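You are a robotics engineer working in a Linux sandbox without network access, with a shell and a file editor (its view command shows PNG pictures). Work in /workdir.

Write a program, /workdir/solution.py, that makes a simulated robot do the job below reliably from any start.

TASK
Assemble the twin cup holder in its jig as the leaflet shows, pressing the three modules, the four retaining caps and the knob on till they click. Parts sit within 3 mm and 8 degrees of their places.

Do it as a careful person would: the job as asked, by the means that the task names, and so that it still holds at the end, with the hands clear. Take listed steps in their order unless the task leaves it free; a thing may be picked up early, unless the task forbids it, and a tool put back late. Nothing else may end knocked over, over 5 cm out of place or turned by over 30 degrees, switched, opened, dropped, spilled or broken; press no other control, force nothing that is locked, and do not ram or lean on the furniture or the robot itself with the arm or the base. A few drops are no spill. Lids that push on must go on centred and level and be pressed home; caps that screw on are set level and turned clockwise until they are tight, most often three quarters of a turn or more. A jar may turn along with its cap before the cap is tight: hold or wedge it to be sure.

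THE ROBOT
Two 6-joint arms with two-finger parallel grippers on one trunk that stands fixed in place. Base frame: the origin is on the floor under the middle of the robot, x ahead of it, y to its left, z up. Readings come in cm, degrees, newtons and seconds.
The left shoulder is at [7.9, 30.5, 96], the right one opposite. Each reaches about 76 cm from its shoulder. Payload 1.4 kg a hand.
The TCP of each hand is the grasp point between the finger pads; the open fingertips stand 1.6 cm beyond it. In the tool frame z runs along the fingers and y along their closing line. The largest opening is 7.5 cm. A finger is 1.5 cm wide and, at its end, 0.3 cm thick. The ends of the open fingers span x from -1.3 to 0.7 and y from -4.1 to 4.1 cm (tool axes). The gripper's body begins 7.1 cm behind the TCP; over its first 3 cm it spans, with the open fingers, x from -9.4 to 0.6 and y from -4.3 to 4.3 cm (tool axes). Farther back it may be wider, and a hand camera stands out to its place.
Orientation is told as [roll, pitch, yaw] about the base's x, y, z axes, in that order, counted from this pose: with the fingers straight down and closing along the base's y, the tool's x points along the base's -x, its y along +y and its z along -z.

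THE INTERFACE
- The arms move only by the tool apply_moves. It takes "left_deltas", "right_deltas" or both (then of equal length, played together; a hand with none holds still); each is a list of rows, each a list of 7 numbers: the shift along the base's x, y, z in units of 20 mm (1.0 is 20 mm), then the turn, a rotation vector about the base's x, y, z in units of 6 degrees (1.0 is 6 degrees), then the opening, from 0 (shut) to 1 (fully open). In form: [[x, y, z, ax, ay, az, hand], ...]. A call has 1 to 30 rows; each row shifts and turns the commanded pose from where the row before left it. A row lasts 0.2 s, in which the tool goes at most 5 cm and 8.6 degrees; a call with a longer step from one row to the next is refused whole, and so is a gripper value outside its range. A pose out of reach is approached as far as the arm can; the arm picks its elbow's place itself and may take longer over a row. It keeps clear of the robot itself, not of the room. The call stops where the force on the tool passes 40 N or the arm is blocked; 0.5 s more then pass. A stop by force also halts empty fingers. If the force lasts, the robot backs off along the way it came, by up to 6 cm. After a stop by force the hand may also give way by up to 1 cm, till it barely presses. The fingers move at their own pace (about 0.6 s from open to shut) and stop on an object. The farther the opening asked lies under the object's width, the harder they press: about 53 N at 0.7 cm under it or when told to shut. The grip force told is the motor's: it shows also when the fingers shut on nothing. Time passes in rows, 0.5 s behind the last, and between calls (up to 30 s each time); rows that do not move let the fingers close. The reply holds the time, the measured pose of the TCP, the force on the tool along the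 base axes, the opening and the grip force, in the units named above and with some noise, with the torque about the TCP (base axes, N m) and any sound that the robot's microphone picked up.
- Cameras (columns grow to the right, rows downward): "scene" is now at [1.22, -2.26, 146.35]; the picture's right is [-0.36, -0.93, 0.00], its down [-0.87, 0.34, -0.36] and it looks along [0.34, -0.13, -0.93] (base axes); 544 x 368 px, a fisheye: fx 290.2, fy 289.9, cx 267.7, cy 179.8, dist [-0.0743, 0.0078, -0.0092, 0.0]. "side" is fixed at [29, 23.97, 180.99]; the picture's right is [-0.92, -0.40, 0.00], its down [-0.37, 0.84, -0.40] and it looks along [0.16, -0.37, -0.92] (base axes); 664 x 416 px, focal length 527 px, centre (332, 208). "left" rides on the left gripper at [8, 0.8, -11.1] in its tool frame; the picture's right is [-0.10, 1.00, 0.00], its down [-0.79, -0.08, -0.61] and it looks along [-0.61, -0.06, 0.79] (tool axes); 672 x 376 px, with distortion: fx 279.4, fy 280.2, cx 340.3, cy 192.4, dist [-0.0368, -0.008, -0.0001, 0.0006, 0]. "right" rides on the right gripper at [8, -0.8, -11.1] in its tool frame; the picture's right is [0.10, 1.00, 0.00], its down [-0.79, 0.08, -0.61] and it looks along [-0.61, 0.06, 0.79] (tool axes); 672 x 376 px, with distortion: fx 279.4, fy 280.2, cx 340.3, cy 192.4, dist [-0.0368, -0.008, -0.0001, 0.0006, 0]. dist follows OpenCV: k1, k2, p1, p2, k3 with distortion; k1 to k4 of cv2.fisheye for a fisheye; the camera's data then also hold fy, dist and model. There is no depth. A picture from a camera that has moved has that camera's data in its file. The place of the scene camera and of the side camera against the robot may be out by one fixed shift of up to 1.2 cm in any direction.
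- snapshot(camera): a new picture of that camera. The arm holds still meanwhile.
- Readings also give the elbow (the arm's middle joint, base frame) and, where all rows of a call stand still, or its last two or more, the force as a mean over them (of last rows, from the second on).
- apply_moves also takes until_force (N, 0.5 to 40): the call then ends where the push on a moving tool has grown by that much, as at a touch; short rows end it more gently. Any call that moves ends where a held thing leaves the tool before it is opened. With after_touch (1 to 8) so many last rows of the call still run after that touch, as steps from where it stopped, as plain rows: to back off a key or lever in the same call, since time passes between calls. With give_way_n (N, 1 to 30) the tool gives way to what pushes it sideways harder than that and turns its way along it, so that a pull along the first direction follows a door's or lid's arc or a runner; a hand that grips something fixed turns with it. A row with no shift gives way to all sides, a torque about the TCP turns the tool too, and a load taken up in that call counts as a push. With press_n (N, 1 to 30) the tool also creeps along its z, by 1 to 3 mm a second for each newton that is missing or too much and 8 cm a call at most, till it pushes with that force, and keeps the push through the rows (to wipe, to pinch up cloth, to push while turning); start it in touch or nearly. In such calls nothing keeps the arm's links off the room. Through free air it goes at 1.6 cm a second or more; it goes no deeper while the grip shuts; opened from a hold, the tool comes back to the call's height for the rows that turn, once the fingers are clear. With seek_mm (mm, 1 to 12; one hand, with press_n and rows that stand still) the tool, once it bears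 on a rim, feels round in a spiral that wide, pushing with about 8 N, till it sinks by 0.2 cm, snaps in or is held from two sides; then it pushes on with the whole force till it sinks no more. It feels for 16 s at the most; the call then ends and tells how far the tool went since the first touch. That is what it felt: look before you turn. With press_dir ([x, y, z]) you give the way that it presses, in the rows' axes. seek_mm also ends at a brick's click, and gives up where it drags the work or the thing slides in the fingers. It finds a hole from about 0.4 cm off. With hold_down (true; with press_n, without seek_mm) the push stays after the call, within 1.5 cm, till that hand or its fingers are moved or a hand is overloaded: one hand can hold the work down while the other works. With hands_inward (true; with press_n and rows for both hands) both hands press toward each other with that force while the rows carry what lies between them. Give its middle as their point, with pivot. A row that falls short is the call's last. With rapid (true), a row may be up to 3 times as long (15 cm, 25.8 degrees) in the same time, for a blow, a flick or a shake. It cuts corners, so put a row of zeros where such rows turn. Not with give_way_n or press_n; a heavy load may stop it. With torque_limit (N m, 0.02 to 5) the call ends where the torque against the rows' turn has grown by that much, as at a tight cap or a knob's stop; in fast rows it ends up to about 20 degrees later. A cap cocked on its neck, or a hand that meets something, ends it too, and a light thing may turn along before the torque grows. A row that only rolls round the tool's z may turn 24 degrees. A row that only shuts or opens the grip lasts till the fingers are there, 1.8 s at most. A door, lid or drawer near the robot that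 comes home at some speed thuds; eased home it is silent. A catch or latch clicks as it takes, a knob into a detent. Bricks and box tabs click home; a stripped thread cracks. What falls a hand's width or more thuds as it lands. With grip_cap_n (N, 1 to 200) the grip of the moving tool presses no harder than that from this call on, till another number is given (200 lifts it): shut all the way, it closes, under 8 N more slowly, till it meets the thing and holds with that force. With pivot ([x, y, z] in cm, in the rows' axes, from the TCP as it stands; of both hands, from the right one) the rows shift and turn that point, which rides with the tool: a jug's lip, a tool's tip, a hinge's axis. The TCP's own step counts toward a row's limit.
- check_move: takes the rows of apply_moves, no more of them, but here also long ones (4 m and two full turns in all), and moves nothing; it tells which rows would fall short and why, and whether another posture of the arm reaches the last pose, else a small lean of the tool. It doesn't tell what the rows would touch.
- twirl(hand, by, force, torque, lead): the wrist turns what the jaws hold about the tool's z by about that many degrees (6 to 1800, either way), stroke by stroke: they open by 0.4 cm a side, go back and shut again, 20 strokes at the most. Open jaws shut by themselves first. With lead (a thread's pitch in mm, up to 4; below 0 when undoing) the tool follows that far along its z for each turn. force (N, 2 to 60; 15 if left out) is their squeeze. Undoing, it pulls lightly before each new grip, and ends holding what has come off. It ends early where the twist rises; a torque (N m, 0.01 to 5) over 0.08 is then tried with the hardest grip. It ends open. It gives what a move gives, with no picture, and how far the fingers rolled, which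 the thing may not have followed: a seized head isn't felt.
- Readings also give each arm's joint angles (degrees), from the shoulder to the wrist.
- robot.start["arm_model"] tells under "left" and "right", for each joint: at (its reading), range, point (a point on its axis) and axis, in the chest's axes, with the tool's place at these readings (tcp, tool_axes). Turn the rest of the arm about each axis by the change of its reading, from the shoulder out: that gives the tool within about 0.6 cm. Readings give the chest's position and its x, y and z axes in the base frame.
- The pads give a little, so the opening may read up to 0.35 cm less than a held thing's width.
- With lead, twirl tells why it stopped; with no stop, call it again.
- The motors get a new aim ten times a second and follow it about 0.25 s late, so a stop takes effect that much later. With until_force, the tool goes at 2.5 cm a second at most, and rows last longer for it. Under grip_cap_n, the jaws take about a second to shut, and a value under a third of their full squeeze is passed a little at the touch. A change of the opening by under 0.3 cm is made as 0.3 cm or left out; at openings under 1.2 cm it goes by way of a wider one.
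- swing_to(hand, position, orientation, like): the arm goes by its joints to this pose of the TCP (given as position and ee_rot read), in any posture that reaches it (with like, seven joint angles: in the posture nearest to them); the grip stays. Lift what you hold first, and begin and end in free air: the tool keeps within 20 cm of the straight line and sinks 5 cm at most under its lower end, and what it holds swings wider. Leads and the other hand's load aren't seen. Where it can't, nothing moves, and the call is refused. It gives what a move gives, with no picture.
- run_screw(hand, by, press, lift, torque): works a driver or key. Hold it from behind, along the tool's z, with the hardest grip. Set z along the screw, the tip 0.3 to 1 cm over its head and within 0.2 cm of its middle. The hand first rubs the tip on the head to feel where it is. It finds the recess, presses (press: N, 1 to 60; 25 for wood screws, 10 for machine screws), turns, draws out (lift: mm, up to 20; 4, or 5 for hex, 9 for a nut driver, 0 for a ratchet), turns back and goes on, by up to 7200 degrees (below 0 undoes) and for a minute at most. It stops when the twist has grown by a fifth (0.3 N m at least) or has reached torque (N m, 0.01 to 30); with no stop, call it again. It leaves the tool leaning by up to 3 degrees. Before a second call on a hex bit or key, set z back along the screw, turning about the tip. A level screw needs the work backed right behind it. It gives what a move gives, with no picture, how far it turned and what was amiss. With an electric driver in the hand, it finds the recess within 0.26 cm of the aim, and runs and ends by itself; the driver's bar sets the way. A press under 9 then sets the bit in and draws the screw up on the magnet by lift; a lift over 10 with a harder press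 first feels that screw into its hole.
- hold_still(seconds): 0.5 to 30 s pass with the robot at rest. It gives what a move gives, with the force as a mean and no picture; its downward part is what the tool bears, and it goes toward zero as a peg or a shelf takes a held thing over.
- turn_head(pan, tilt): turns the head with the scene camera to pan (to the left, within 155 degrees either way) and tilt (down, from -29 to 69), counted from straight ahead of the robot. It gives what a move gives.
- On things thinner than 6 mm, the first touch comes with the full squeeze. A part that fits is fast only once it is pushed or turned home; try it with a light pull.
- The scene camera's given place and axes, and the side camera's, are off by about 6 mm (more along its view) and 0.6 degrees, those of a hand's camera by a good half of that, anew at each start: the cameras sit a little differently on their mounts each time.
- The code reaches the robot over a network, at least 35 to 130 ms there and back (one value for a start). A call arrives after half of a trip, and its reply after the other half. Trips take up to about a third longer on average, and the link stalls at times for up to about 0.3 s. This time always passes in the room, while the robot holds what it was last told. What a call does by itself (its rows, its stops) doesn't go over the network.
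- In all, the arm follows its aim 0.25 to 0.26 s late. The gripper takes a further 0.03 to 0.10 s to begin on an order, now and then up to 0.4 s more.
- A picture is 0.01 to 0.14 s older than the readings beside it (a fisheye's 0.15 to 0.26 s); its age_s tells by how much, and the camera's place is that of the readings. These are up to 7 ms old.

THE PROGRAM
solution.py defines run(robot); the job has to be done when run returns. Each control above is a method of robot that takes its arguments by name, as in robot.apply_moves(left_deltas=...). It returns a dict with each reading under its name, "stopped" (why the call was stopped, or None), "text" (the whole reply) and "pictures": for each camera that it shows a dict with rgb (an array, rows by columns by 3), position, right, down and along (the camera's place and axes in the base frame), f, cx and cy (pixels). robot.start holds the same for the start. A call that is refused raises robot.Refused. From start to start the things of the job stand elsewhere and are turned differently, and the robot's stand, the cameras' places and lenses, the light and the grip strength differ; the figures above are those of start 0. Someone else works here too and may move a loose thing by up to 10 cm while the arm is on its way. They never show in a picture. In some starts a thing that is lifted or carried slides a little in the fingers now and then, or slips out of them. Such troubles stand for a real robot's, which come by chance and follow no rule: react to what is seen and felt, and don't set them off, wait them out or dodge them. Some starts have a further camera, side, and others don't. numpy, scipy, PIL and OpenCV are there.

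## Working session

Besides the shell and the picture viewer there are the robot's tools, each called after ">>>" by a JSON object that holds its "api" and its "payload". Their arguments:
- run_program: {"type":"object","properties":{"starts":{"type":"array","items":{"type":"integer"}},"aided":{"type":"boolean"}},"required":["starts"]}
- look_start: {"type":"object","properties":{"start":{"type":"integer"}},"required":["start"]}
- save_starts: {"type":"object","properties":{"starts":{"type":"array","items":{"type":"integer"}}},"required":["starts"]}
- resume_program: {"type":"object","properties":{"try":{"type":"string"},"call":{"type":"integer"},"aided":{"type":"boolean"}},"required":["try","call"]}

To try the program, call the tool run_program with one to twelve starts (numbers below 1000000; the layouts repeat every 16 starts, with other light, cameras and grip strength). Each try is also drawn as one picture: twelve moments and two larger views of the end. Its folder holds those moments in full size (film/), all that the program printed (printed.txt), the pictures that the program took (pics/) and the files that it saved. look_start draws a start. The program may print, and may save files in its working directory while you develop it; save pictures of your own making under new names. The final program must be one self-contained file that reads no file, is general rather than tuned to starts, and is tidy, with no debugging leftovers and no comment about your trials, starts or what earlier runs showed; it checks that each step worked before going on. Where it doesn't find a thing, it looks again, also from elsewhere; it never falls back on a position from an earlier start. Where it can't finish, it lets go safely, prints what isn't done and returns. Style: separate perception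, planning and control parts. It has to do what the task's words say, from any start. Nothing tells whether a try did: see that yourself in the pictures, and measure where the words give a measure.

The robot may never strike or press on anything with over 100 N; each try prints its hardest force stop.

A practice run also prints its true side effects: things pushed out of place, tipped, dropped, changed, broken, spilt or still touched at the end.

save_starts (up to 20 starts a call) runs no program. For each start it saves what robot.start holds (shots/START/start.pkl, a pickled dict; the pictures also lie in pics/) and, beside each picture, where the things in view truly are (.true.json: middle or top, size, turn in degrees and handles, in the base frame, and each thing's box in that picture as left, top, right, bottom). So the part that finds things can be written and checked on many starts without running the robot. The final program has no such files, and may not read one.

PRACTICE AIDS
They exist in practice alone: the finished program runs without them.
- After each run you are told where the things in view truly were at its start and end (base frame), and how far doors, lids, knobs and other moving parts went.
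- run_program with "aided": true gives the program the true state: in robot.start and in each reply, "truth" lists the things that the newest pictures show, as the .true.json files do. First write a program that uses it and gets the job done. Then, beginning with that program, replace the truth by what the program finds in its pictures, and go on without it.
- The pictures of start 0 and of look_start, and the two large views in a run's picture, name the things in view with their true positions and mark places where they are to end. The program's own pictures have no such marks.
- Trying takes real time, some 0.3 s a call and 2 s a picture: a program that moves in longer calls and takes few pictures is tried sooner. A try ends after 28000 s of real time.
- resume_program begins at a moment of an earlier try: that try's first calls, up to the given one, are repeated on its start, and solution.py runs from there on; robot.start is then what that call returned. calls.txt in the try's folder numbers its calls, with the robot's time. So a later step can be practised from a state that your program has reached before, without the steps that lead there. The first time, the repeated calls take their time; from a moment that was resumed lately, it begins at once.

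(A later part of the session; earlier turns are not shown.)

```bash
cd /workdir/dev && wc -l src/*.py && cat src/10_geometry.py src/20_shapes.py src/25_robot.py src/30_parts.py
```

```text
   100 src/10_geometry.py
   172 src/20_shapes.py
   146 src/25_robot.py
   206 src/30_parts.py
   181 src/40_edges.py
   129 src/45_search.py
   282 src/47_finding.py
    79 src/50_calibration.py
    62 src/55_world.py
   165 src/57_watch.py
    57 src/58_survey.py
    79 src/60_clearance.py
   172 src/62_grasps.py
    43 src/63_drags.py
    41 src/64_paths.py
    46 src/66_views.py
   214 src/70_arm.py
   137 src/72_hands.py
   150 src/80_fit.py
   166 src/85_handle.py
    47 src/90_job.py
  2674 total
"""Assembles the twin cup holder in its jig, in the order of the leaflet.

The file has five parts: geometry and models, perception, planning, control, and the job itself.
Lengths are in cm and angles in degrees unless a name says otherwise; poses are 4 x 4 matrices.
"""
import itertools
from dataclasses import dataclass, field

import cv2
import numpy as np
from scipy.spatial.transform import Rotation

# ======================================================================================
# Geometry
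# ======================================================================================

DEG = np.pi / 180
X_AXIS, Y_AXIS, Z_AXIS = np.eye(3)
TABLE_Z = 74.0
norm = np.linalg.norm


def pose(rotation=None, position=(0, 0, 0)):
    """Pose (or stack of poses) from rotation and position."""
    rotation = np.eye(3) if rotation is None else np.asarray(rotation)
    position = np.asarray(position, float)
    out = np.zeros(np.broadcast_shapes(rotation.shape[:-2], position.shape[:-1]) + (4, 4))
    out[..., :3, :3], out[..., :3, 3], out[..., 3, 3] = rotation, position, 1
    return out


def shift(x=0.0, y=0.0, z=0.0):
    return pose(None, (x, y, z))


def inverse(m):
    back = np.swapaxes(m[..., :3, :3], -1, -2)
    return pose(back, -(back @ m[..., :3, 3:])[..., 0])


def carry(m, points):
    """Points moved by a pose, or by each pose of a stack."""
    points = np.asarray(points, float)
    if points.ndim == 1:
        return m[..., :3, :3] @ points + m[..., :3, 3]
    offset = m[:3, 3] if m.ndim == 2 else m[..., None, :3, 3]
    return points @ np.swapaxes(m[..., :3, :3], -1, -2) + offset


def rot(axis, angle):
    """Rotation (or stack of rotations) about the coordinate axis with that index."""
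    angle = np.asarray(angle, float) * DEG
    i, j = (axis + 1) % 3, (axis + 2) % 3
    out = np.zeros(angle.shape + (3, 3))
    out[..., axis, axis] = 1
    out[..., i, i] = out[..., j, j] = np.cos(angle)
    out[..., j, i] = np.sin(angle)
    out[..., i, j] = -out[..., j, i]
    return out


def turn(vector):
    return Rotation.from_rotvec(np.asarray(vector, float) * DEG).as_matrix()


def turn_of(rotation):
    return Rotation.from_matrix(rotation).as_rotvec() / DEG


def nudge(m, step):
    """Pose shifted by step[:3] and turned about its origin by step[3:], in the outer axes."""
    return pose(turn(step[3:]) @ m[:3, :3], m[:3, 3] + step[:3])


def gap(a, b):
    """The step that nudges pose b onto pose a."""
    turned = turn_of(a[..., :3, :3] @ np.swapaxes(b[..., :3, :3], -1, -2))
    return np.concatenate([a[..., :3, 3] - b[..., :3, 3], turned], -1)


def lever(arm):
    """Matrix that gives a body's step at a point from its step at another point, arm before it."""
    out = np.eye(6)
    out[:3, 3:] = np.cross(np.eye(3), arm).T * DEG
    return out


def lifted(m, height):
    return shift(z=height) @ m


def unit(v):
    v = np.asarray(v, float)
    return v / np.maximum(norm(v, axis=-1, keepdims=True), 1e-12)


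def heading(m):
    return np.arctan2(m[1, 0], m[0, 0]) / DEG


# ======================================================================================
# Models: shapes
# ======================================================================================

def rectangle(x0, x1, y0, y1):
    return np.array([(x0, y0), (x1, y0), (x1, y1), (x0, y1)], float)


def arc(radius, start, end, centre=(0, 0), step=7.5):
    angles = np.linspace(start, end, int(np.ceil(abs(end - start) / step)) + 1) * DEG
    return np.c_[np.cos(angles), np.sin(angles)] * radius + centre


def circle(radius, centre=(0, 0), step=7.5):
    return arc(radius, 0, 360, centre, step)[:-1]


def rounded(half_x, half_y, radius):
    corners = [(1, 1), (-1, 1), (-1, -1), (1, -1)]
    return np.vstack([arc(radius, 90 * k, 90 * k + 90, (u * (half_x - radius), v * (half_y - radius)), 15)
                      for k, (u, v) in enumerate(corners)])


class Prism:
    """An outline with holes (all counter-clockwise), drawn out along z from low to high.

    Its lower rim may be bevelled. The frame places it in the shape that it belongs to.
    """

    def __init__(self, outline, low, high, colour, holes=(), frame=None, bevel=0.0, spacing=0.2):
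        self.loops = [np.asarray(outline, float)] + [np.asarray(h, float)[::-1] for h in holes]
        self.low, self.high, self.colour, self.bevel, self.spacing = low, high, colour, bevel, spacing
        self.frame = np.eye(4) if frame is None else frame
        self.corner = self.loops[0].min(0) - 1.0
        size = self.loops[0].max(0) + 1.0 - self.corner
        self.cell = max(size.max() / 900, 0.015)
        solid = np.zeros((size[::-1] / self.cell).astype(int) + 1, np.uint8)
        cv2.fillPoly(solid, [np.int32((loop - self.corner) / self.cell * 16) for loop in self.loops], 1, shift=4)
        outside, inside = (cv2.distanceTransform(m, cv2.DIST_L2, 5) for m in (1 - solid, solid))
        self.field = (outside - inside + solid) * self.cell

    def _flat_distance(self, places):
        cells = (places - self.corner) / self.cell
        inner = np.clip(cells, 0, np.array(self.field.shape[::-1]) - 1)
        index = (inner + 0.5).astype(int)
        return self.field[index[..., 1], index[..., 0]] + norm(cells - inner, axis=-1) * self.cell

    def distance(self, points):
        """Signed distance of points (in the shape's frame) from the prism."""
        local = (points - self.frame[:3, 3]) @ self.frame[:3, :3]
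        flat, below = self._flat_distance(local[..., :2]), self.low - local[..., 2]
        found = np.maximum(flat, np.maximum(below, local[..., 2] - self.high))
        return np.maximum(found, (flat + below + self.bevel) * 0.707) if self.bevel else found

    def _rim(self):
        """Points along the outline and the holes, with the direction and the outward normal there."""
        for loop in self.loops:
            sides = np.roll(loop, -1, 0) - loop
            ends = np.cumsum(norm(sides, axis=1))
            places = np.arange(self.spacing / 2, ends[-1], self.spacing)
            for place, k in zip(places, np.searchsorted(ends, places)):
                along = unit(np.r_[sides[k], 0])
                yield np.r_[loop[k] + sides[k], 0] - along * (ends[k] - place), along, np.cross(along, Z_AXIS)

    def _heights(self):
        low = self.low + self.bevel
        count = max(1, round((self.high - low) / self.spacing))
        return low + (np.arange(count) + 0.5) / count * (self.high - low)

    def _placed(self, rows, vectors):
        rows = np.array(rows, float)
        rows[:, :3 * vectors] = (rows[:, :3 * vectors].reshape(-1, 3) @ self.frame[:3, :3].T).reshape(len(rows), -1)
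        rows[:, :3] += self.frame[:3, 3]
        return rows

    def edges(self):
        """Rows of point, tangent, the normals of the two faces that meet there, and 1 if the edge is round."""
        rows = []
        for point, along, out in self._rim():
            under = unit(out - Z_AXIS) if self.bevel else -Z_AXIS
            rows.append(np.r_[point + self.high * Z_AXIS, along, out, Z_AXIS, 0])
            rows.append(np.r_[point + (self.low + self.bevel) * Z_AXIS, along, out, under, 0])
            if self.bevel:
                rows.append(np.r_[point + self.low * Z_AXIS - self.bevel * out, along, under, -Z_AXIS, 0])
        for loop in self.loops:
            outs = np.cross(unit(np.c_[np.roll(loop, -1, 0) - loop, np.zeros(len(loop))]), Z_AXIS)
            for k, point in enumerate(loop):
                smooth = outs[k] @ outs[k - 1] > 0.8
                rows += [np.r_[point, z, Z_AXIS, outs[k], outs[k - 1], smooth] for z in self._heights()]
        return self._placed(rows, 4)

    def skin(self):
        """Rows of point and normal, spread over the faces."""
        rows = [np.r_[point + z * Z_AXIS, out] for point, _, out in self._rim() for z in self._heights()]
        low, high = self.loops[0].min(0), self.loops[0].max(0)
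        lines = [np.linspace(a, b, 2 * max(1, round((b - a) / self.spacing)) + 1)[1::2] for a, b in zip(low, high)]
        grid = np.stack(np.meshgrid(*lines), -1).reshape(-1, 2)
        rows += [[*place, z, 0, 0, up] for place in grid[self._flat_distance(grid) < -0.05]
                 for z, up in ((self.high, 1), (self.low, -1))]
        return self._placed(rows, 2)

    def vertices(self):
        return carry(self.frame, np.vstack([np.c_[self.loops[0], np.full(len(self.loops[0]), z)]
                                            for z in (self.low, self.high)]))


class Shape:
    """A rigid body made of prisms, with the edges and the coloured skin that a camera can see of it."""

    def __init__(self, *prisms):
        self.prisms = prisms
        self.vertices = np.vstack([p.vertices() for p in prisms])
        self.centre = (self.vertices.min(0) + self.vertices.max(0)) / 2
        self.radius = norm(self.vertices - self.centre, axis=1).max()
        skins = [p.skin() for p in prisms]
        rows, colours = np.vstack(skins), np.repeat([p.colour for p in prisms], [len(s) for s in skins])
        outer = self.distance(rows[:, :3] + 0.04 * rows[:, 3:]) > 0.02
        self.skin, self.skin_normals, self.colours = rows[outer, :3], rows[outer, 3:], colours[outer]
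        self._sample()

    def _sample(self):
        rows = np.vstack([p.edges() for p in self.prisms])
        # Edges that lie within the body or in a flat part of its skin don't show.
        first, second = rows[:, 6:9], rows[:, 9:12]
        probes = [rows[:, :3] + 0.06 * unit(v) for v in (first + second, first - second, second - first)]
        buried = np.array([self.distance(p) < 0 for p in probes])
        sharp = (first * second).sum(1) < 0.5
        rows = rows[~buried[0] & ((buried[1] == buried[2]) | ~sharp)]
        self.points, self.tangents = rows[:, :3], rows[:, 3:6]
        self.normals, self.round = rows[:, 6:12].reshape(-1, 2, 3), rows[:, 12] > 0

    def distance(self, points):
        return np.min([p.distance(points) for p in self.prisms], axis=0)

    def hides(self, points, eye):
        """Which of the points the body hides from the eye (all in the shape's frame)."""
        rays = unit(eye - points)
        middle = ((self.centre - points) * rays).sum(1)
        chord = self.radius ** 2 - (norm(self.centre - points, axis=1) ** 2 - middle ** 2)
        near = np.flatnonzero((chord > 0) & (middle > -self.radius))
        hidden = np.zeros(len(points), bool)
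        travelled = np.maximum(middle[near] - np.sqrt(chord[near]), 0.08)
        end = middle[near] + np.sqrt(chord[near])
        for _ in range(40):
            if not len(near):
                break
            free = self.distance(points[near] + rays[near] * travelled[:, None])
            hidden[near] = free < -0.02
            travelled = travelled + np.maximum(free, 0.06)
            going = ~hidden[near] & (travelled < end)
            near, travelled, end = near[going], travelled[going], end[going]
        return hidden

    def seen_edges(self, eye):
        """Indices of the edge points that show from the eye."""
        facing = (self.normals * unit(eye - self.points)[:, None]).sum(2) > 0
        index = np.flatnonzero(np.where(self.round, facing[:, 0] != facing[:, 1], facing.any(1)))
        return index[~self.hides(self.points[index], eye)]


class Stencil(Shape):
    """A body that is matched in pictures by the upper rims of its first prism alone."""

    def _sample(self):
        rows = self.prisms[0].edges()
        rows = rows[rows[:, 11] > 0.9]
        self.points, self.tangents = rows[:, :3], rows[:, 3:6]

    def seen_edges(self, eye):
        return np.arange(len(self.points))


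# ======================================================================================
# Models: the robot
# ======================================================================================
# Joints are counted alike for both arms: azimuth, shoulder, elbow, wrist pitch, wrist side, roll.

HANDS = ("left", "right")
SIDE = {"left": 1, "right": -1}
BASE = {hand: np.array([6.0, 30.0 * side, 96.0]) for hand, side in SIDE.items()}
SHOULDER_OUT, UPPER_ARM, FOREARM, WRIST, HAND, TCP_OUT = 2.0, 26.4, 25.22, 7.4, 16.64, 4.39
ELBOW_STRAIGHT = 13.79
JOINT_LOW = np.array([-148, -88, ELBOW_STRAIGHT, -88, -88, -118.0])
JOINT_HIGH = np.array([148, 118, 175, 88, 88, 118.0])
STIFFNESS = np.array([80, 80, 80, 10, 10, 10.0]) * DEG      # N m per degree
FINGERS_DOWN = np.diag([-1.0, 1.0, -1.0])
MAX_OPENING = 7.5
TIP = np.array([0.05, 0.0, 1.6])                            # middle of the fingertips, in the tool frame
TIP_EDGE = np.array([0.55, 0.0, 1.58])                      # their edge that touches first when the hand leans
PAD = np.array([0.05, 0.0, 1.2])                            # where the fingertips pinch a part


def links(hand, q):
    """Shoulder, elbow, pitch joint and wrist centre, the frame of the wrist link, and the tool's pose."""
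    azimuth, shoulder, elbow, pitch, side, roll = np.moveaxis(np.asarray(q, float), -1, 0)
    plane = rot(2, azimuth)
    p1 = BASE[hand] + plane[..., 0] * SHOULDER_OUT
    p2 = p1 + (plane @ rot(1, shoulder))[..., 2] * UPPER_ARM
    p3 = p2 + (plane @ rot(1, shoulder + elbow - ELBOW_STRAIGHT))[..., 2] * FOREARM
    wrist = plane @ rot(1, shoulder + elbow + pitch - 180)
    p4 = p3 - wrist[..., 2] * WRIST
    palm = wrist @ rot(0, side) @ rot(2, roll)
    return (p1, p2, p3, p4), wrist, pose(palm @ FINGERS_DOWN, p4 + palm @ np.array([-TCP_OUT, 0, -HAND]))


def forward(hand, q):
    return links(hand, q)[2]


def backward(hand, tool, least_bend=None):
    """Joint angles for a tool pose or a stack of them.

    Out of reach they are NaN or, if the elbow's least bend is given, those that come nearest.
    """
    palm = tool[..., :3, :3] @ FINGERS_DOWN
    centre = tool[..., :3, 3] - palm @ np.array([-TCP_OUT, 0, -HAND]) - BASE[hand]
    azimuth = np.arctan2(centre[..., 1], centre[..., 0]) / DEG
    rest = rot(2, -azimuth) @ palm
    side = np.arcsin(np.clip(-rest[..., 1, 2], -1, 1))
    lean = np.arctan2(rest[..., 0, 2], rest[..., 2, 2])
    roll = np.arctan2(rest[..., 1, 0], rest[..., 1, 1])
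    out = np.hypot(centre[..., 0], centre[..., 1]) - SHOULDER_OUT + WRIST * np.sin(lean)
    up = centre[..., 2] + WRIST * np.cos(lean)
    with np.errstate(invalid="ignore"):
        bend = np.arccos((out ** 2 + up ** 2 - UPPER_ARM ** 2 - FOREARM ** 2) / (2 * UPPER_ARM * FOREARM))
    if least_bend is not None:
        bend = np.fmax(bend, least_bend * DEG)
    shoulder = np.arctan2(out, up) - np.arctan2(FOREARM * np.sin(bend), UPPER_ARM + FOREARM * np.cos(bend))
    elbow = bend + ELBOW_STRAIGHT * DEG
    return np.stack([azimuth * DEG, shoulder, elbow, lean + np.pi - shoulder - elbow, side, roll], -1) / DEG


def within_limits(q, margin=4.0):
    return np.clip(q, JOINT_LOW + margin, JOINT_HIGH - margin)


def joint_axes(hand, q):
    """A point on each joint's axis and its direction, the wrist link's frame, and the tool's pose."""
    (p1, p2, p3, p4), wrist, tool = links(hand, q)
    across = wrist[..., 1]
    axes = np.stack([Z_AXIS + 0 * across, across, across, across, wrist[..., 0], -tool[..., :3, 2]], -2)
    return np.stack([BASE[hand] + 0 * p1, p1, p2, p3, p4, p4], -2), axes, wrist, tool


def torques_for(hand, q, force, point):
    """Joint torques (N m) with which the arm puts that force on a point."""
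    points, axes, _, _ = joint_axes(hand, q)
    return (np.cross(point - points, force) * axes).sum(-1) / 100


def weight_torques(hand, q):
    """Rough torques (N m) of the arm's own weight about its joints."""
    points, axes, wrist, tool = joint_axes(hand, q)
    p1, p2, p3, p4 = (points[..., k, :] for k in range(1, 5))
    masses = ((1.47, (p1 + p2) / 2), (0.98, (p2 + p3) / 2), (0.47, p3 - 5.5 * wrist[..., 2]), (0.4, p4),
              (0.6, carry(tool, [-3.4, 0, -8.6])))
    total = np.zeros(np.shape(q))
    for last, (mass, centre) in enumerate(masses, 2):
        moment = np.cross(centre[..., None, :] - points, -9.81 * mass * Z_AXIS)
        total[..., :last] += (moment * axes).sum(-1)[..., :last] / 100
    return total


def camera_mount(hand):
    """Nominal pose of the hand's camera in the tool frame."""
    angles = [90 + 7.08 * SIDE[hand], -37.56, 4.32 * SIDE[hand]]
    return pose(Rotation.from_euler("zyx", angles, degrees=True).as_matrix(), (8.0, 0.8 * SIDE[hand], -11.1))


def attitude(yaw, lean=0.0, sideways=0.0):
    """Tool axes with the fingers down, turned by yaw and leaning away from the hand's camera."""
    return rot(2, yaw) @ rot(1, -np.asarray(lean, float)) @ rot(0, sideways) @ FINGERS_DOWN


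# Outlines of one finger in the tool frame, with the jaws shut: the outer edge of the face toward
# the camera, and the far edge of the gripping face.
FINGER_FRONT = np.array([(0.62, y, z) for y, z in ((0.31, 1.2), (0.49, 0.2), (0.65, -0.8), (0.96, -1.8),
                                                   (1.4, -2.8), (1.81, -3.8), (2.23, -4.8), (2.54, -5.8))])
FINGER_BACK = np.array([(-0.71, 0, 1.19), (-1.24, 0, 0.59), (-1.75, 0, 0.01), (-2.65, 0.07, -0.93),
                        (-3.41, 0.12, -1.78), (-4.05, 0.16, -2.49)])
FINGER_POINT = np.vstack([FINGER_FRONT[:3], FINGER_BACK[:4], [(x, y, 1.6) for x in (0.6, -0.5) for y in (0, 0.27)],
                          [(0.6, 0, -0.7)]])
FINGER_ROOT = np.vstack([FINGER_FRONT[2:], FINGER_BACK[3:],
                         [(0.6, 0, -0.7), (-5.6, 0.2, -3.0), (-5.6, 1.5, -7.0), (0.6, 0.2, -7.0), (0.6, 2.6, -6.7)]])


def finger_cloud():
    """Points on one shut finger, from its tip to the gripper's body."""
    sections = [(1.6, -0.5, 0.3), (1.2, -0.75, 0.32), (0.7, -1.2, 0.4), (0.1, -1.75, 0.5), (-0.7, -2.6, 0.65),
                (-1.6, -3.8, 0.9), (-2.5, -5.2, 1.3), (-3.4, -7.7, 1.65)]
    points = []
    for z, back, thick in sections:
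        points += [(0.62, 0, z), (back, 0, z)]
        points += [(x, thick, z) for x in np.linspace(0.62, back, 3 if z > -1 else 4)]
    return np.array(points)


FINGER_CLOUD = finger_cloud()
BODY_CLOUD = np.array([*itertools.product((-9.4, -6.0, -2.7, 0.6), (-4.3, -1.5, 1.5, 4.3), (-7.1,)),
                       *itertools.product((-9.4, 0.6), (-4.3, 4.3), (-10.0,)),
                       *itertools.product((-9.4,), (-2.0, 0.0, 2.0), (-3.6,)),
                       *((x, y, z) for x, z in ((7.2, -11.5), (8.8, -10.5), (10.0, -12.1)) for y in (-1.9, 0, 1.9)),
                       (4.0, 0.0, -11.0)])
WRIST_CLOUD = np.array([*itertools.product((-4.0, 10.0), (-3.0, 3.0), (-3.5, 3.5)), (0, -5, 7.4), (0, 5, 7.4)])


def on_both_fingers(points, opening):
    """The points of one shut finger, on either finger at that opening."""
    opened = points + np.multiply.outer(opening, Y_AXIS)[..., None, :] / 2
    return np.stack([opened, opened * (1, -1, 1)], -3)


def finger_points(tools, openings):
    """Points on both fingers, for a tool pose and its opening or for stacks of them."""
    points = on_both_fingers(FINGER_CLOUD, openings)
    return carry(tools, points.reshape(*points.shape[:-3], 2 * len(FINGER_CLOUD), 3))


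# ======================================================================================
# Models: the cup holder
# ======================================================================================
# The housing's frame lies in the middle of its top face: x to the right, y to the back, z up.
# A part's frame lies in the middle of its underside, as it stands when fitted.

HOUSING_TOP = TABLE_Z + 6.0
WELL_X, WELL_RADIUS, WELL_DEPTH, POCKET_DEPTH = 5.7, 3.7, 5.0, 2.05
POSTS = [(x, y) for y in (4.4, -4.4) for x in (-10.0, 10.0)]
POCKET_ANGLES = {-1: (90, 180, 270), 1: (0, 90, 270)}
# The jig is fixed to the bench. Boxes (x from, x to, y from, y to, height) stand for what else is there:
# the things of the next station, the leaflet on its stand, and the wall.
FURNITURE = [(-90, -36.8, 15, 70, 2), (-90, -42, 8.8, 70, 2), (-90, -42, 18, 70, 8), (-90, -55, -20, 70, 10),
             (-23.5, 24, 28.5, 70, 2), (-23.5, 24, 29.2, 70, 40), (36.5, 90, -70, 70, 80)]
BENCH_FRONT, BENCH_BACK = -19.0, 34.0
CORNER_TILT = 7.0
UPRIGHT_PROFILE = pose(rot(0, 90))      # lets a prism's outline stand in the x-z plane


def well_outline(side):
    half = [(3.673, 0.447), (4.055, 0.447), (4.055, 0.933), (5.445, 0.933)]
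    pocket = np.array([(x, -y) for x, y in half] + half[::-1])
    pieces = []
    for angle in (0, 90, 180, 270):
        flat = rot(2, angle)[:2, :2]
        pieces.append(pocket @ flat.T if angle in POCKET_ANGLES[side] else flat[:, :1].T * WELL_RADIUS)
        pieces.append(arc(WELL_RADIUS, angle + 12, angle + 78))
    return np.vstack(pieces) + (side * WELL_X, 0)


def housing_shape():
    outline = rounded(11.6, 5.9, 1.2)
    holes = [well_outline(-1), well_outline(1), rectangle(-0.735, 0.735, -1.035, 1.035),
             rectangle(-0.93, 0.93, 3.07, 4.93), rectangle(-1.24, 1.24, -5.04, -2.96)]
    wells = [circle(WELL_RADIUS, (x, 0)) for x in (-WELL_X, WELL_X)]
    floor = TABLE_Z - HOUSING_TOP
    prisms = [Prism(outline, -POCKET_DEPTH, 0, "grey", holes, spacing=0.25),
              Prism(outline, -WELL_DEPTH, -POCKET_DEPTH, "grey", wells),
              Prism(outline, floor, -WELL_DEPTH, "grey"),
              Prism(rectangle(-12.55, 12.55, -6.85, 6.85), floor, floor + 0.3, "grey")]
    for place in POSTS:
        prisms += [Prism(circle(0.68, place), 0, 0.8, "grey"), Prism(circle(0.3, place), 0.8, 2.5, "grey")]
    for x, angle in itertools.product((-WELL_X, WELL_X), (45, 135, 225, 315)):
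        prisms.append(Prism(rectangle(4.42, 4.67, -0.35, 0.35), 0, 0.4, "grey", frame=pose(rot(2, angle), (x, 0, 0))))
    return Stencil(*prisms)


def mat_shape():
    half_moon = arc(2.46, -78, 78)
    return Shape(Prism(circle(3.55), 0, 0.9, "blue", [half_moon, -half_moon], bevel=0.2))


def finger_shape():
    body = [(-0.65, 0), (0.65, 0), (0.65, 2.05), (0.15, 2.05), (0.15, 2.86), (-0.65, 2.86)]
    return Shape(Prism(body, -0.9, 0.9, "orange", frame=UPRIGHT_PROFILE),
                 Prism(circle(0.92, (0.75, 1.03), 30), -0.39, 0.39, "dark", frame=UPRIGHT_PROFILE))


def dimmer_shape():
    return Shape(Prism(rectangle(-0.9, 0.9, -0.9, 0.9), 0, 2.86, "green", bevel=0.1),
                 Prism(circle(0.29), 2.86, 4.55, "plain"))


def lamp_shape():
    return Shape(Prism(rectangle(-0.7, 0.7, -1.0, 1.0), 0, 2.86, "yellow", bevel=0.1),
                 Prism(rectangle(-0.71, 0.71, -0.27, 0.27), 2.1, 2.58, "plain"))


def charger_shape():
    return Shape(Prism(rectangle(-1.2, 1.2, -1.0, 1.0), 0, 3.99, "dark", bevel=0.1),
                 Prism(rectangle(-1.16, 1.16, -0.96, 0.96), 3.95, 4.0, "blue", [rectangle(-0.95, 0.95, -0.75, 0.75)]))


def ring_shape():
    return Shape(Prism(circle(4.35), 0, 0.8, "plain", [circle(3.75)], bevel=0.1))


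def bezel_shape():
    holes = [circle(3.85, (x, 0)) for x in (-WELL_X, WELL_X)] + [circle(0.42, place) for place in POSTS]
    holes += [circle(0.5, (0, 4)), rectangle(-1.32, 1.32, -5.12, -2.88)]
    return Shape(Prism(rounded(11.6, 5.9, 1.2), 0, 0.8, "dark", holes, bevel=0.24, spacing=0.25))


def cap_shape():
    return Shape(Prism(circle(0.79), 0, 1.2, "plain", bevel=0.1, spacing=0.15))


def knob_shape():
    return Shape(Prism(circle(1.01), 0, 1.5, "plain", bevel=0.1, spacing=0.15))


@dataclass
class Grip:
    """A way to pinch a part: the closing direction, the width, the point between the pads, and its drawback.

    Flat parts are pinched as low as the table allows, whatever the height of that point.
    """
    axis: np.ndarray
    width: float
    point: tuple
    cost: float = 0.0


@dataclass(eq=False)
class Kind:
    """A kind of part: its shape, its places in the housing, how it can lie and where it can be gripped."""
    name: str
    shape: Shape
    places: list
    folds: int          # its symmetry about z; 0 if it is round
    downs: list         # the directions in its frame that point down when it lies stably, upright first
    grips: list
    entry: float        # how far above its place it first meets the housing
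    spare: float = 0.0  # how far above its place it may be let go
    clicks: bool = False
    corners: tuple = ()     # the corners (signs of x and y) that may go first into its pocket

    def __post_init__(self):
        self.colour, self.height = self.shape.prisms[0].colour, self.shape.vertices[:, 2].max()
        self.flat = self.height < 1
        self.module, self.stud = self.clicks and self.folds > 0, self.clicks and not self.folds
        self.symmetries = pose(rot(2, np.arange(0, 360, 360 / (self.folds or 24))))
        self.rests = []
        for down in self.downs:
            axis = np.cross(down, -Z_AXIS)
            lying = turn(90 * axis if axis.any() else 180 * X_AXIS * (down[2] > 0))
            middle = lying @ self.shape.centre
            self.rests.append(pose(lying, (-middle[0], -middle[1], TABLE_Z - (self.shape.vertices @ lying[2]).min())))

    def lying(self, rest, yaw, place):
        """Its pose on the table in one of its rests, with its middle over a place."""
        return pose(rot(2, yaw), (place[0], place[1], 0)) @ self.rests[rest]

    def corner(self, signs):
        """A lower corner of its body."""
        body = self.shape.prisms[0]
        return np.r_[signs, 0] * (body.vertices().max(0) - body.bevel / 2)

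    def tilted(self, signs, share=1.0):
        """The turn about a lower corner that leaves that corner lowest, in its own frame."""
        corner = self.corner(signs)
        return shift(*corner) @ pose(turn(np.cross(Z_AXIS, np.r_[signs, 0]) * CORNER_TILT * share)) @ shift(*-corner)

    def yaws(self, rest, step):
        """The unlike turns that it can have in one of its rests."""
        if not self.downs[rest][2]:
            return np.arange(0, 360, step)
        return np.arange(0, 360 / self.folds, step) if self.folds else np.zeros(1)


def kinds_of_parts():
    """The kinds of parts by name, in the order of the leaflet."""
    x, y, z = np.eye(3)
    corners = tuple(itertools.product((-1, 1), repeat=2))
    pockets = [pose(rot(2, angle), (side * WELL_X, 0, -POCKET_DEPTH)) @ pose(rot(2, 180), (4.75, 0, 0))
               for side, angles in POCKET_ANGLES.items() for angle in angles]

    def rim(angles, radius, width, cost, centre=(0, 0, 0)):
        return [Grip(rot(2, angle) @ x, width, rot(2, angle) @ x * radius + centre, cost) for angle in angles]

    def askew(grip, axis, angles):
        """The grip with its closing line turned; friction keeps the part from turning into line."""
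        return [Grip(rot(axis, angle) @ grip.axis, grip.width + abs(angle) / (33 if axis == 2 else 120), grip.point,
                     grip.cost + abs(angle) / 6) for angle in angles]

    def tall(axis, width, heights):
        return [Grip(axis, width, (0, 0, height), cost) for height, cost in zip(heights, (0.6, 0.3, 0, 0.3))]

    def ends(length, x=0.0):
        return [Grip(z, length, (x, 0, length / 2), 1.0)]

    webs = [Grip(x, 3.74, (0, 0, 0))] + askew(Grip(y, 0.78, (0, -5.51, 0), 3.0), 0, (0, 5, 10, 15, 20))
    for u in (-1, 1):
        webs += askew(Grip(x, 2.07, (10.565 * u, 0, 0), 3.5), 2, (0, -10, 10, -20, 20))
        for v in (-1, 1):
            webs += askew(Grip(y, 2.07, (WELL_X * u, 4.865 * v, 0), 3.0), 0, (0, -6 * v, -12 * v))

    kinds = [
        Kind("mat", mat_shape(), [shift(s * WELL_X, 0, -WELL_DEPTH) for s in (-1, 1)], 2, [-z],
             [Grip(x, 1.04, (0, 0, 0)), *rim((-50, -25, 0, 25, 50), 3.0, 1.1, 0.5)], WELL_DEPTH, 1.5),
        Kind("grip finger", finger_shape(), pockets, 1, [-z, -x, y, -y, z],
             [Grip(y, 1.8, (-0.2, 0, 2.6), 0.6), Grip(y, 1.8, (-0.1, 0, 2.2), 0.2), Grip(y, 1.8, (0, 0, 1.75)),
              Grip(y, 1.8, (0, 0, 1.0), 0.3), Grip(x, 0.8, (-0.25, 0, 2.6), 0.8), Grip(x, 0.8, (-0.25, 0, 2.8), 1.3),
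              *ends(2.86, -0.2)],
             POCKET_DEPTH, 1.0, False, corners[:2]),
        Kind("dimmer", dimmer_shape(), [shift(0, 4, -POCKET_DEPTH)], 4, [-z, x],
             tall(x, 1.8, (2.6, 2.25, 1.75, 0.9)) + ends(4.55), POCKET_DEPTH, 1.0, True, corners),
        Kind("lamp", lamp_shape(), [shift(0, 0, -POCKET_DEPTH)], 2, [-z, x, y, z],
             tall(x, 1.4, (2.6, 2.25, 1.75, 0.9)) + tall(y, 2.0, (2.6, 2.25, 1.75, 0.9)) + ends(2.86),
             POCKET_DEPTH, 1.0, True, corners),
        Kind("charger", charger_shape(), [shift(0, -4, -POCKET_DEPTH)], 2, [-z, y, x, z],
             tall(x, 2.4, (3.5, 2.9, 2.0, 0.9)) + tall(y, 2.0, (3.5, 2.9, 2.0, 0.9)) + ends(4.0),
             POCKET_DEPTH, 1.0, True, corners),
        Kind("ring", ring_shape(), [shift(s * WELL_X) for s in (-1, 1)], 0, [-z], rim([0], 4.05, 0.6, 0.0), 0.4),
        Kind("bezel", bezel_shape(), [shift(z=0.8)], 1, [-z], webs, 1.7),
        Kind("cap", cap_shape(), [shift(*place, 1.6) for place in POSTS], 0, [-z, z, x],
             [Grip(x, 1.6, (0, 0, 0.75)), Grip(x, 1.6, (0, 0, 0.95), 0.5)], 0.9, 0.0, True),
        Kind("knob", knob_shape(), [shift(0, 4, 1.7)], 0, [-z, z, x],
             [Grip(x, 2.1, (0, 0, 0.85)), Grip(x, 2.1, (0, 0, 1.2), 0.5)], 0.8, 0.0, True)]
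    return {kind.name: kind for kind in kinds}


HOUSING = housing_shape()
KINDS = kinds_of_parts()
```

```bash
cd /workdir/dev && cat src/80_fit.py src/85_handle.py src/90_job.py
```

```text
# ======================================================================================
# Control: fitting a held part
# ======================================================================================

DOWN = -Z_AXIS


class Fitter:
    """Brings a held part into its place. The arm is soft, so the housing's walls can guide the part."""

    INSET = 0.25
    # For parts that go in level: how well they are aimed, and how deep they are once they have found their way.
    LEVEL = {"mat": (0.15, 0.6), "ring": (0.08, 0.3), "bezel": (0.06, 0.5), "cap": (0.06, 0.3), "knob": (0.06, 0.3),
             "dimmer": (0.06, 0.35), "lamp": (0.06, 0.35), "charger": (0.06, 0.35)}

    def __init__(self, hold, move, watcher, space):
        self.hold, self.arm, self.kind, self.watcher, self.space = hold, hold.arm, hold.part.kind, watcher, space
        self.goal, self.release = move.goal, move.release
        self.mouth = lifted(self.goal, self.kind.entry)

    def offset(self, point=(0, 0, 0)):
        """Where a point of the part is, in the part's axes, from where it is as the part enters."""
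        return carry(inverse(self.mouth) @ self.hold.now, point) - point

    def above(self):
        """The tool's pose with the part clear over its place."""
        return lifted(self.mouth, 0.9) @ inverse(self.hold.pose)

    def _hover(self, landing, point, height, tolerance):
        """Brings the part to where the shoulder alone will lower it to a pose."""
        held = self.hold.pose @ shift(*point)
        start = self.arm.arc(landing @ inverse(self.hold.pose), held[:3, 3], height) @ held
        return self.arm.trim(held, start, tolerance)

    def _touch(self, point, depth, force=1.0):
        """Lowers the part till a point of it is so deep, or till it rests on something."""
        on_tool = carry(self.hold.pose, point)
        self.arm.lower(on_tool, self.offset(point)[2] + depth, force)
        if self.offset(point)[2] > 0.05 - depth / 2:
            self.arm.lower(on_tool, self.offset(point)[2] + depth, force + 1.2)

    def _sink(self, force):
        """Pushes the part straight down to where it is let go."""
        arm, now = self.arm, self.hold.now
        end = lifted(self.goal, self.release - 0.1)
        tools = straight(now, end, 0.45) @ inverse(self.hold.pose)
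        arm.push(arm.readings_for(tools), [force * DOWN] * len(tools), self.hold.pose[:3, 3])

    def _sound(self):
        """Rests the part on the housing beside its place: one camera alone can't tell how far away it is."""
        level, point = self.watcher.world.top_level(), self.hold.pose[:3, 3]
        spot = plan_sounding(self.space, self.hold, self.goal, level)
        if spot is not None:
            high = self.above()[2, 3]
            self.arm.slide(lifted(spot, self.mouth[2, 3] + 0.9 - level) @ inverse(self.hold.pose), 0.15)
            self._hover(spot, np.zeros(3), 0.8, 0.2)
            self.arm.lower(point, self.hold.now[2, 3] - level + 0.2, 2.0)
            self.watcher.resting(self.hold, level)
            self.arm.slide(lifted(self.arm.tool, high - self.arm.tool[2, 3]), 0.2)
            self.arm.slide(self.above(), 0.15)

    def _corners(self):
        """The corners that may go first, those best that the arm reaches with ease and the camera sees."""
        def drawback(signs):
            tool = self.mouth @ self.kind.tilted(signs) @ inverse(self.hold.pose)
            return self.space.posture_cost(self.arm.hand, tool)[0] - self.mouth[:3, :2] @ signs @ tool[:3, 0]
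        ranked = sorted(self.kind.corners, key=drawback)
        return [np.array(signs) for signs in ranked[:2] if drawback(signs) < drawback(ranked[0]) + 8]

    def _corner_first(self, signs):
        """Dips one corner of the tilted part into the pocket, slides it against the walls and rights it."""
        arm, way, corner = self.arm, np.r_[signs, 0.0], self.kind.corner(signs)

        def at(height, share, inset=0.0):
            return self.mouth @ shift(*(height * Z_AXIS - inset * way)) @ self.kind.tilted(signs, share)

        self._hover(at(-0.1, 1, self.INSET), corner, 0.55, 0.12)
        log(' hover', signs, self.offset(corner) * (*signs, 1))  #dbg
        self._touch(corner, 0.15)
        inside = -self.offset(corner)[:2] * signs
        log(' touch', self.offset(corner) * (*signs, 1))  #dbg
        if inside.min() < 0.03 or inside.max() > 0.55:
            return False
        point, push = carry(self.hold.pose, corner), self.mouth[:3, :3] @ unit(way)
        for force in (2.3, 3.3, 4.3):
            step = arm.wrist_step(point, self.mouth[:3, :2] @ (signs * (inside + 0.03)) + 0.1 * DOWN) * (0, 1, 0, 1, 1, 0)
            step[1] = max(step[1], 0.05)
            forces = np.outer((1.5, 1.5, 2, 2.5), DOWN) + np.outer((0.5, 0.9, 1, 1), force * push)
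            arm.push([arm.q + step] * 4, forces, point, 0)
            inside = -self.offset(corner)[:2] * signs
            log(' bias', force, self.offset(corner) * (*signs, 1))  #dbg
            if inside.max() < 0:
                break
        if inside.min() < -0.7:
            return False
        depth = self.offset(corner)[2]
        poses = [at(depth - lower, share) for lower, share in zip((0.03, 0.08, 0.15, 0.25, 0.4), (0.8, 0.6, 0.4, 0.2, 0))]
        arm.push(arm.readings_for(np.array(poses) @ inverse(self.hold.pose)),
                 3 * DOWN + np.outer((1, 1, 0.9, 0.6, 0.2), min(force, 3) * push), point, 0)
        log(' right', self.offset())  #dbg
        self._sink(3.0)
        log(' sunk', self.offset())  #dbg
        return self.offset()[2] < -0.6

    def _level(self):
        """Lowers the level part, and stirs it if it comes to rest too high."""
        origin, (tolerance, deep) = np.zeros(3), self.LEVEL[self.kind.name]
        self._hover(self.mouth, origin, 0.35, tolerance)
        log(' hover', self.offset())  #dbg
        self._touch(origin, deep + 0.1)
        log(' touch', self.offset())  #dbg
        for radius in (0.15, 0.25):
            if self.offset()[2] > -deep:
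                self.arm.stir(self.hold.pose[:3, 3], radius, 1.5, 0.5 * (self.kind.shape.radius > 6))
                log(' stir', self.offset())  #dbg
        if self.offset()[2] > -deep:
            return False
        if self.offset()[2] > 0.2 + self.release - self.kind.entry:
            self._sink(2.0)
            log(' sunk', self.offset())  #dbg
        return True

    def _seen_inside(self):
        """Whether the picture shows the part within its place."""
        self.arm.relax()
        self.watcher.over_housing(self.hold)
        offset = self.offset()
        log(' seen', offset)  #dbg
        return norm(offset[:2]) < 0.35 and offset[2] < -min(0.3, 0.5 * self.kind.entry)

    def insert(self):
        """Tries till the part has gone in. Parts with a bevel go in level, the others corner first."""
        for attempt in range(6):
            self.watcher.over_housing(self.hold)
            if not self.kind.flat and attempt % 3 == 0:
                self._sound()
                self.watcher.over_housing(self.hold)
            if self.kind.name in self.LEVEL and not (self.kind.corners and attempt % 3 == 2):
                felt = self._level()
            else:
                corners = self._corners()
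                felt = self._corner_first(corners[attempt % len(corners)])
            seen = self._seen_inside()
            log('ATTEMPT', self.kind.name, attempt, felt, seen)  #dbg
            if seen:
                return
            self.arm.slide(self.above(), 0.2)
        raise Setback(f"a {self.kind.name} won't go into its place")


# ======================================================================================
# Control: handling the parts
# ======================================================================================

CLICK_FORCES = (10, 18, 24, 29, 33, 37, 41)


class Handler:
    """Brings loose parts into the housing, move by move, and checks each move."""

    def __init__(self, hands, watcher, scout):
        self.hands, self.watcher, self.scout, self.world = hands, watcher, scout, hands.world
        self.lost_at = None

    def _lose(self, part, place):
        """Forgets where a part is, so that it is searched for."""
        self.world.parts.remove(part)
        self.lost_at = place
        return Setback(f"a {part.kind.name} is not where it should be")

    def _approach(self, part):
        """Plans the part's next move and hovers over it, till the plan holds for what the hand sees there."""
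        for _ in range(5):
            move = plan_move(self.hands.space(part), self.world, part)
            log('plan', part.kind.name, move.hand, 'drag' * move.drag, 'lean', round(lean_of(part.pose @ move.grasp)), round(lean_of(move.goal @ move.grasp)), 'cost', float(move.cost), 'place', move.place, move.release, 'pad', carry(move.grasp, PAD))  #dbg
            if move.cost >= NEVER:
                raise Setback(f"a {part.kind.name} lies out of reach")
            arm, planned = self.hands.arms[move.hand], part.pose
            arm.grip = move.width + (0 if move.drag else OPENING_MARGIN)
            height = carry(planned, part.kind.shape.vertices)[:, 2].max() - TABLE_Z
            self.hands.travel(arm, lifted(planned @ move.grasp, 3.5 if move.drag else max(4.5, height + 3)))
            if not self.watcher.locate(arm, part):
                raise self._lose(part, part.middle)
            if part.kind.module and part.certainty < 0.2:
                self.scout.inspect(part)
                part.certainty = max(part.certainty, 0.2)
                continue
            change = gap(part.pose, planned)
            if move.drag:
                move.grasp = inverse(part.pose) @ shift(*change[:3]) @ planned @ move.grasp
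            cost = self.hands.space(part).cost(move.hand, (part.pose @ move.grasp)[None], arm.grip)[0]
            if norm(change[:3]) < 1.5 and norm(change[3:]) < 12 and cost < NEVER:
                return arm, move
        raise Setback(f"no grasp of a {part.kind.name} holds good")

    @staticmethod
    def _descend(arm, tool, point):
        """Comes down on a pose from above, aimed by a point on the tool."""
        arm.slide(lifted(tool, 1.8))
        arm.trim(shift(*point), lifted(tool, 1.8) @ shift(*point), 0.2)
        arm.slide(tool, 0.15)

    def _drag(self, arm, part, move):
        start = part.pose @ move.grasp
        tip = TIP - np.sign(start[2, 1]) * Y_AXIS * move.width / 2
        way = (move.goal - part.pose)[:3, 3] * (1, 1, 0)
        self._descend(arm, lifted(start, 0.3), tip)
        arm.lower(tip, 0.8, 2.0)
        log(' on', gap(arm.tool @ shift(*tip), start @ shift(*tip)))  #dbg
        tools = straight(arm.tool, shift(*way) @ lifted(start, -0.2), 0.6)
        arm.push(arm.readings_for(tools), [2.5 * DOWN + unit(way)] * len(tools), tip)
        log(' dragged', gap(arm.tool @ shift(*tip), start @ shift(*tip)), way)  #dbg
        arm.slide(lifted(arm.tool, 4.5))
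        self.world.parts.remove(part)
        self.lost_at = part.middle + 0.6 * way

    def _pick(self, arm, part, move):
        tool = part.pose @ move.grasp
        self._descend(arm, tool, PAD)
        if part.kind.flat:
            arm.lower(PAD, max(arm.tool[2, 3] - tool[2, 3], 0) + 0.1, 0.7)
        log(' at', gap(tool @ shift(*PAD), arm.tool @ shift(*PAD)))  #dbg
        held = inverse(arm.tool) @ part.pose
        arm.set_grip(0)
        log(' grip', arm.width, move.width)  #dbg
        if abs(arm.width + 0.12 - move.width) > 0.3:
            arm.set_grip(move.width + OPENING_MARGIN)
            arm.slide(lifted(arm.tool, 4.5))
            raise Setback(f"the grip missed a {part.kind.name}")
        return Hold(arm, part, pinched(held, move.grasp), arm.width)

    def _release(self, hold):
        arm = hold.arm
        arm.relax()
        hold.part.pose = hold.now
        arm.set_grip(hold.width + 0.1 + RELEASE_MARGIN)
        arm.slide(lifted(arm.tool, 4.5))

    def _set_down(self, hold, goal):
        arm, kind = hold.arm, hold.part.kind
        tool = goal @ inverse(hold.pose)
        self.hands.travel(arm, lifted(tool, 2.0), hold)
        arm.slide(tool, 0.15)
        arm.lower(hold.pose[:3, 3], hold.now[2, 3] - goal[2, 3] + 0.1, 0.5)
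        log(' set', gap(hold.now, goal))  #dbg
        self._release(hold)
        hold.part.pose = settled(kind, hold.part.pose)

    def _poke(self, part, goal, forces):
        """Presses a part that sits in its place down with the fingertips; gives the arm that did it."""
        kind, space = part.kind, self.hands.space(part)
        body = kind.shape.prisms[0].vertices()
        top = kind.shape.skin[np.abs(kind.shape.skin[:, 2] - body[:, 2].max()) < 0.05].mean(0)
        shaft, proud = kind.height - top[2], max(part.pose[2, 3] - goal[2, 3], 0)
        opening = 0.95 * (shaft > 0.5)
        cost, tool, hand = min(((*plan_poke(space, hand, carry(lifted(goal, 0.3), top), opening), hand) for hand in HANDS),
                               key=lambda option: option[0])
        if cost >= NEVER:
            raise Setback(f"a {kind.name} can't be pressed home")
        arm, tool = self.hands.arms[hand], lifted(tool, proud - 0.3)
        arm.grip = opening
        self.hands.travel(arm, lifted(tool, shaft + 1.5))
        self.watcher.anchor(arm, arm.look(), [(kind.shape, part.pose)], part)
        arm.trim(shift(*TIP_EDGE), lifted(tool, shaft + 0.5) @ shift(*TIP_EDGE), 0.1)
        if opening:
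            arm.slide(arm.arc(tool, TIP_EDGE, 0.5), 0.1)
        arm.lower(TIP_EDGE, arm.tool[2, 3] - tool[2, 3] + 0.2, 1.0)
        arm.lower(TIP_EDGE, arm.tool[2, 3] - tool[2, 3] + proud + 0.1, 3.0)
        log(' poke', hand, cost, lean_of(tool), carry(inverse(goal) @ arm.tool, TIP_EDGE) - top)  #dbg
        arm.press(TIP_EDGE, forces)
        arm.slide(lifted(arm.tool, 4.5))
        return arm

    def _fit(self, hold, move):
        """Puts a held part into its place and sees that it is home. Else it stays loose where it is."""
        arm, part, kind = hold.arm, hold.part, hold.part.kind
        fitter, clicks = Fitter(hold, move, self.watcher, self.hands.space(part)), self.hands.clicks
        self.hands.travel(arm, fitter.above(), hold)
        fitter.insert()
        if kind.stud and self.hands.clicks == clicks:
            arm.press(hold.pose[:3, 3], CLICK_FORCES[:4])
        self._release(hold)
        for pokes in range(4):
            sighting, step = self.watcher.in_place(arm, part, move.place)
            there = sighting.fit.support > 0.35 and norm(step[:2]) < 0.4
            if self.hands.clicks > clicks if kind.clicks else there and step[2] < 0.3 and norm(step[3:]) < 6:
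                part.pose, part.place = move.goal, move.place
                return
            part.pose = nudge(move.goal, step) if there else part.pose
            if not there or pokes == 3 or kind.name in ("ring", "bezel"):
                break
            arm = self._poke(part, move.goal, CLICK_FORCES if kind.clicks else (6,))
        raise Setback(f"a {kind.name} won't go home")

    def advance(self, part):
        """Makes the next move on a part's way into the housing."""
        arm, move = self._approach(part)
        if move.drag:
            self._drag(arm, part, move)
            return
        hold, origin = self._pick(arm, part, move), part.pose
        try:
            arm.slide(lifted(arm.tool, 4), 0.4)
            self.watcher.in_hand(hold, arm.look(), 1.5)
            if move.place is None:
                self._set_down(hold, move.goal)
            else:
                self._fit(hold, move)
        except Setback:
            if hold.firm:
                self._set_down(hold, origin)
            elif not arm.grip:
                self._lose(part, carry(hold.now, part.kind.shape.centre))
            raise


# ======================================================================================
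# The job
# ======================================================================================

class Job:
    """Works through the leaflet."""

    SPARE_MOVES = 12

    def __init__(self, robot):
        arms = {hand: Arm(robot, hand) for hand in HANDS}
        for arm in arms.values():
            arm.take_over()
        self.world = World(find_housing(robot, arms))
        self.hands, self.watcher = Hands(arms, self.world), Watcher(self.world)
        self.scout = Scout(self.hands, self.watcher)
        self.handler = Handler(self.hands, self.watcher, self.scout)

    def fit_one(self, kind):
        """Brings one more part of a kind into the housing."""
        world, wanted = self.world, len(self.world.free_places(kind)) - 1
        for count in range(self.SPARE_MOVES):
            if world.missing(kind):
                self.scout.search(kind, self.handler.lost_at)
            try:
                self.handler.advance(min(world.loose(kind), key=lambda p: norm(p.middle - world.housing[:3, 3])))
            except Setback as setback:
                log('SETBACK', repr(setback))  #dbg
                if count == self.SPARE_MOVES - 1:
                    raise
            if len(world.free_places(kind)) == wanted:
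                return
        raise Setback(f"a {kind.name} does not get into the housing")

    def assemble(self):
        self.scout.take_stock()
        for kind in KINDS.values():
            while self.world.free_places(kind):
                self.fit_one(kind)


def run(robot):
    job = Job(robot)
    try:
        job.assemble()
    finally:
        job.hands.park()
```

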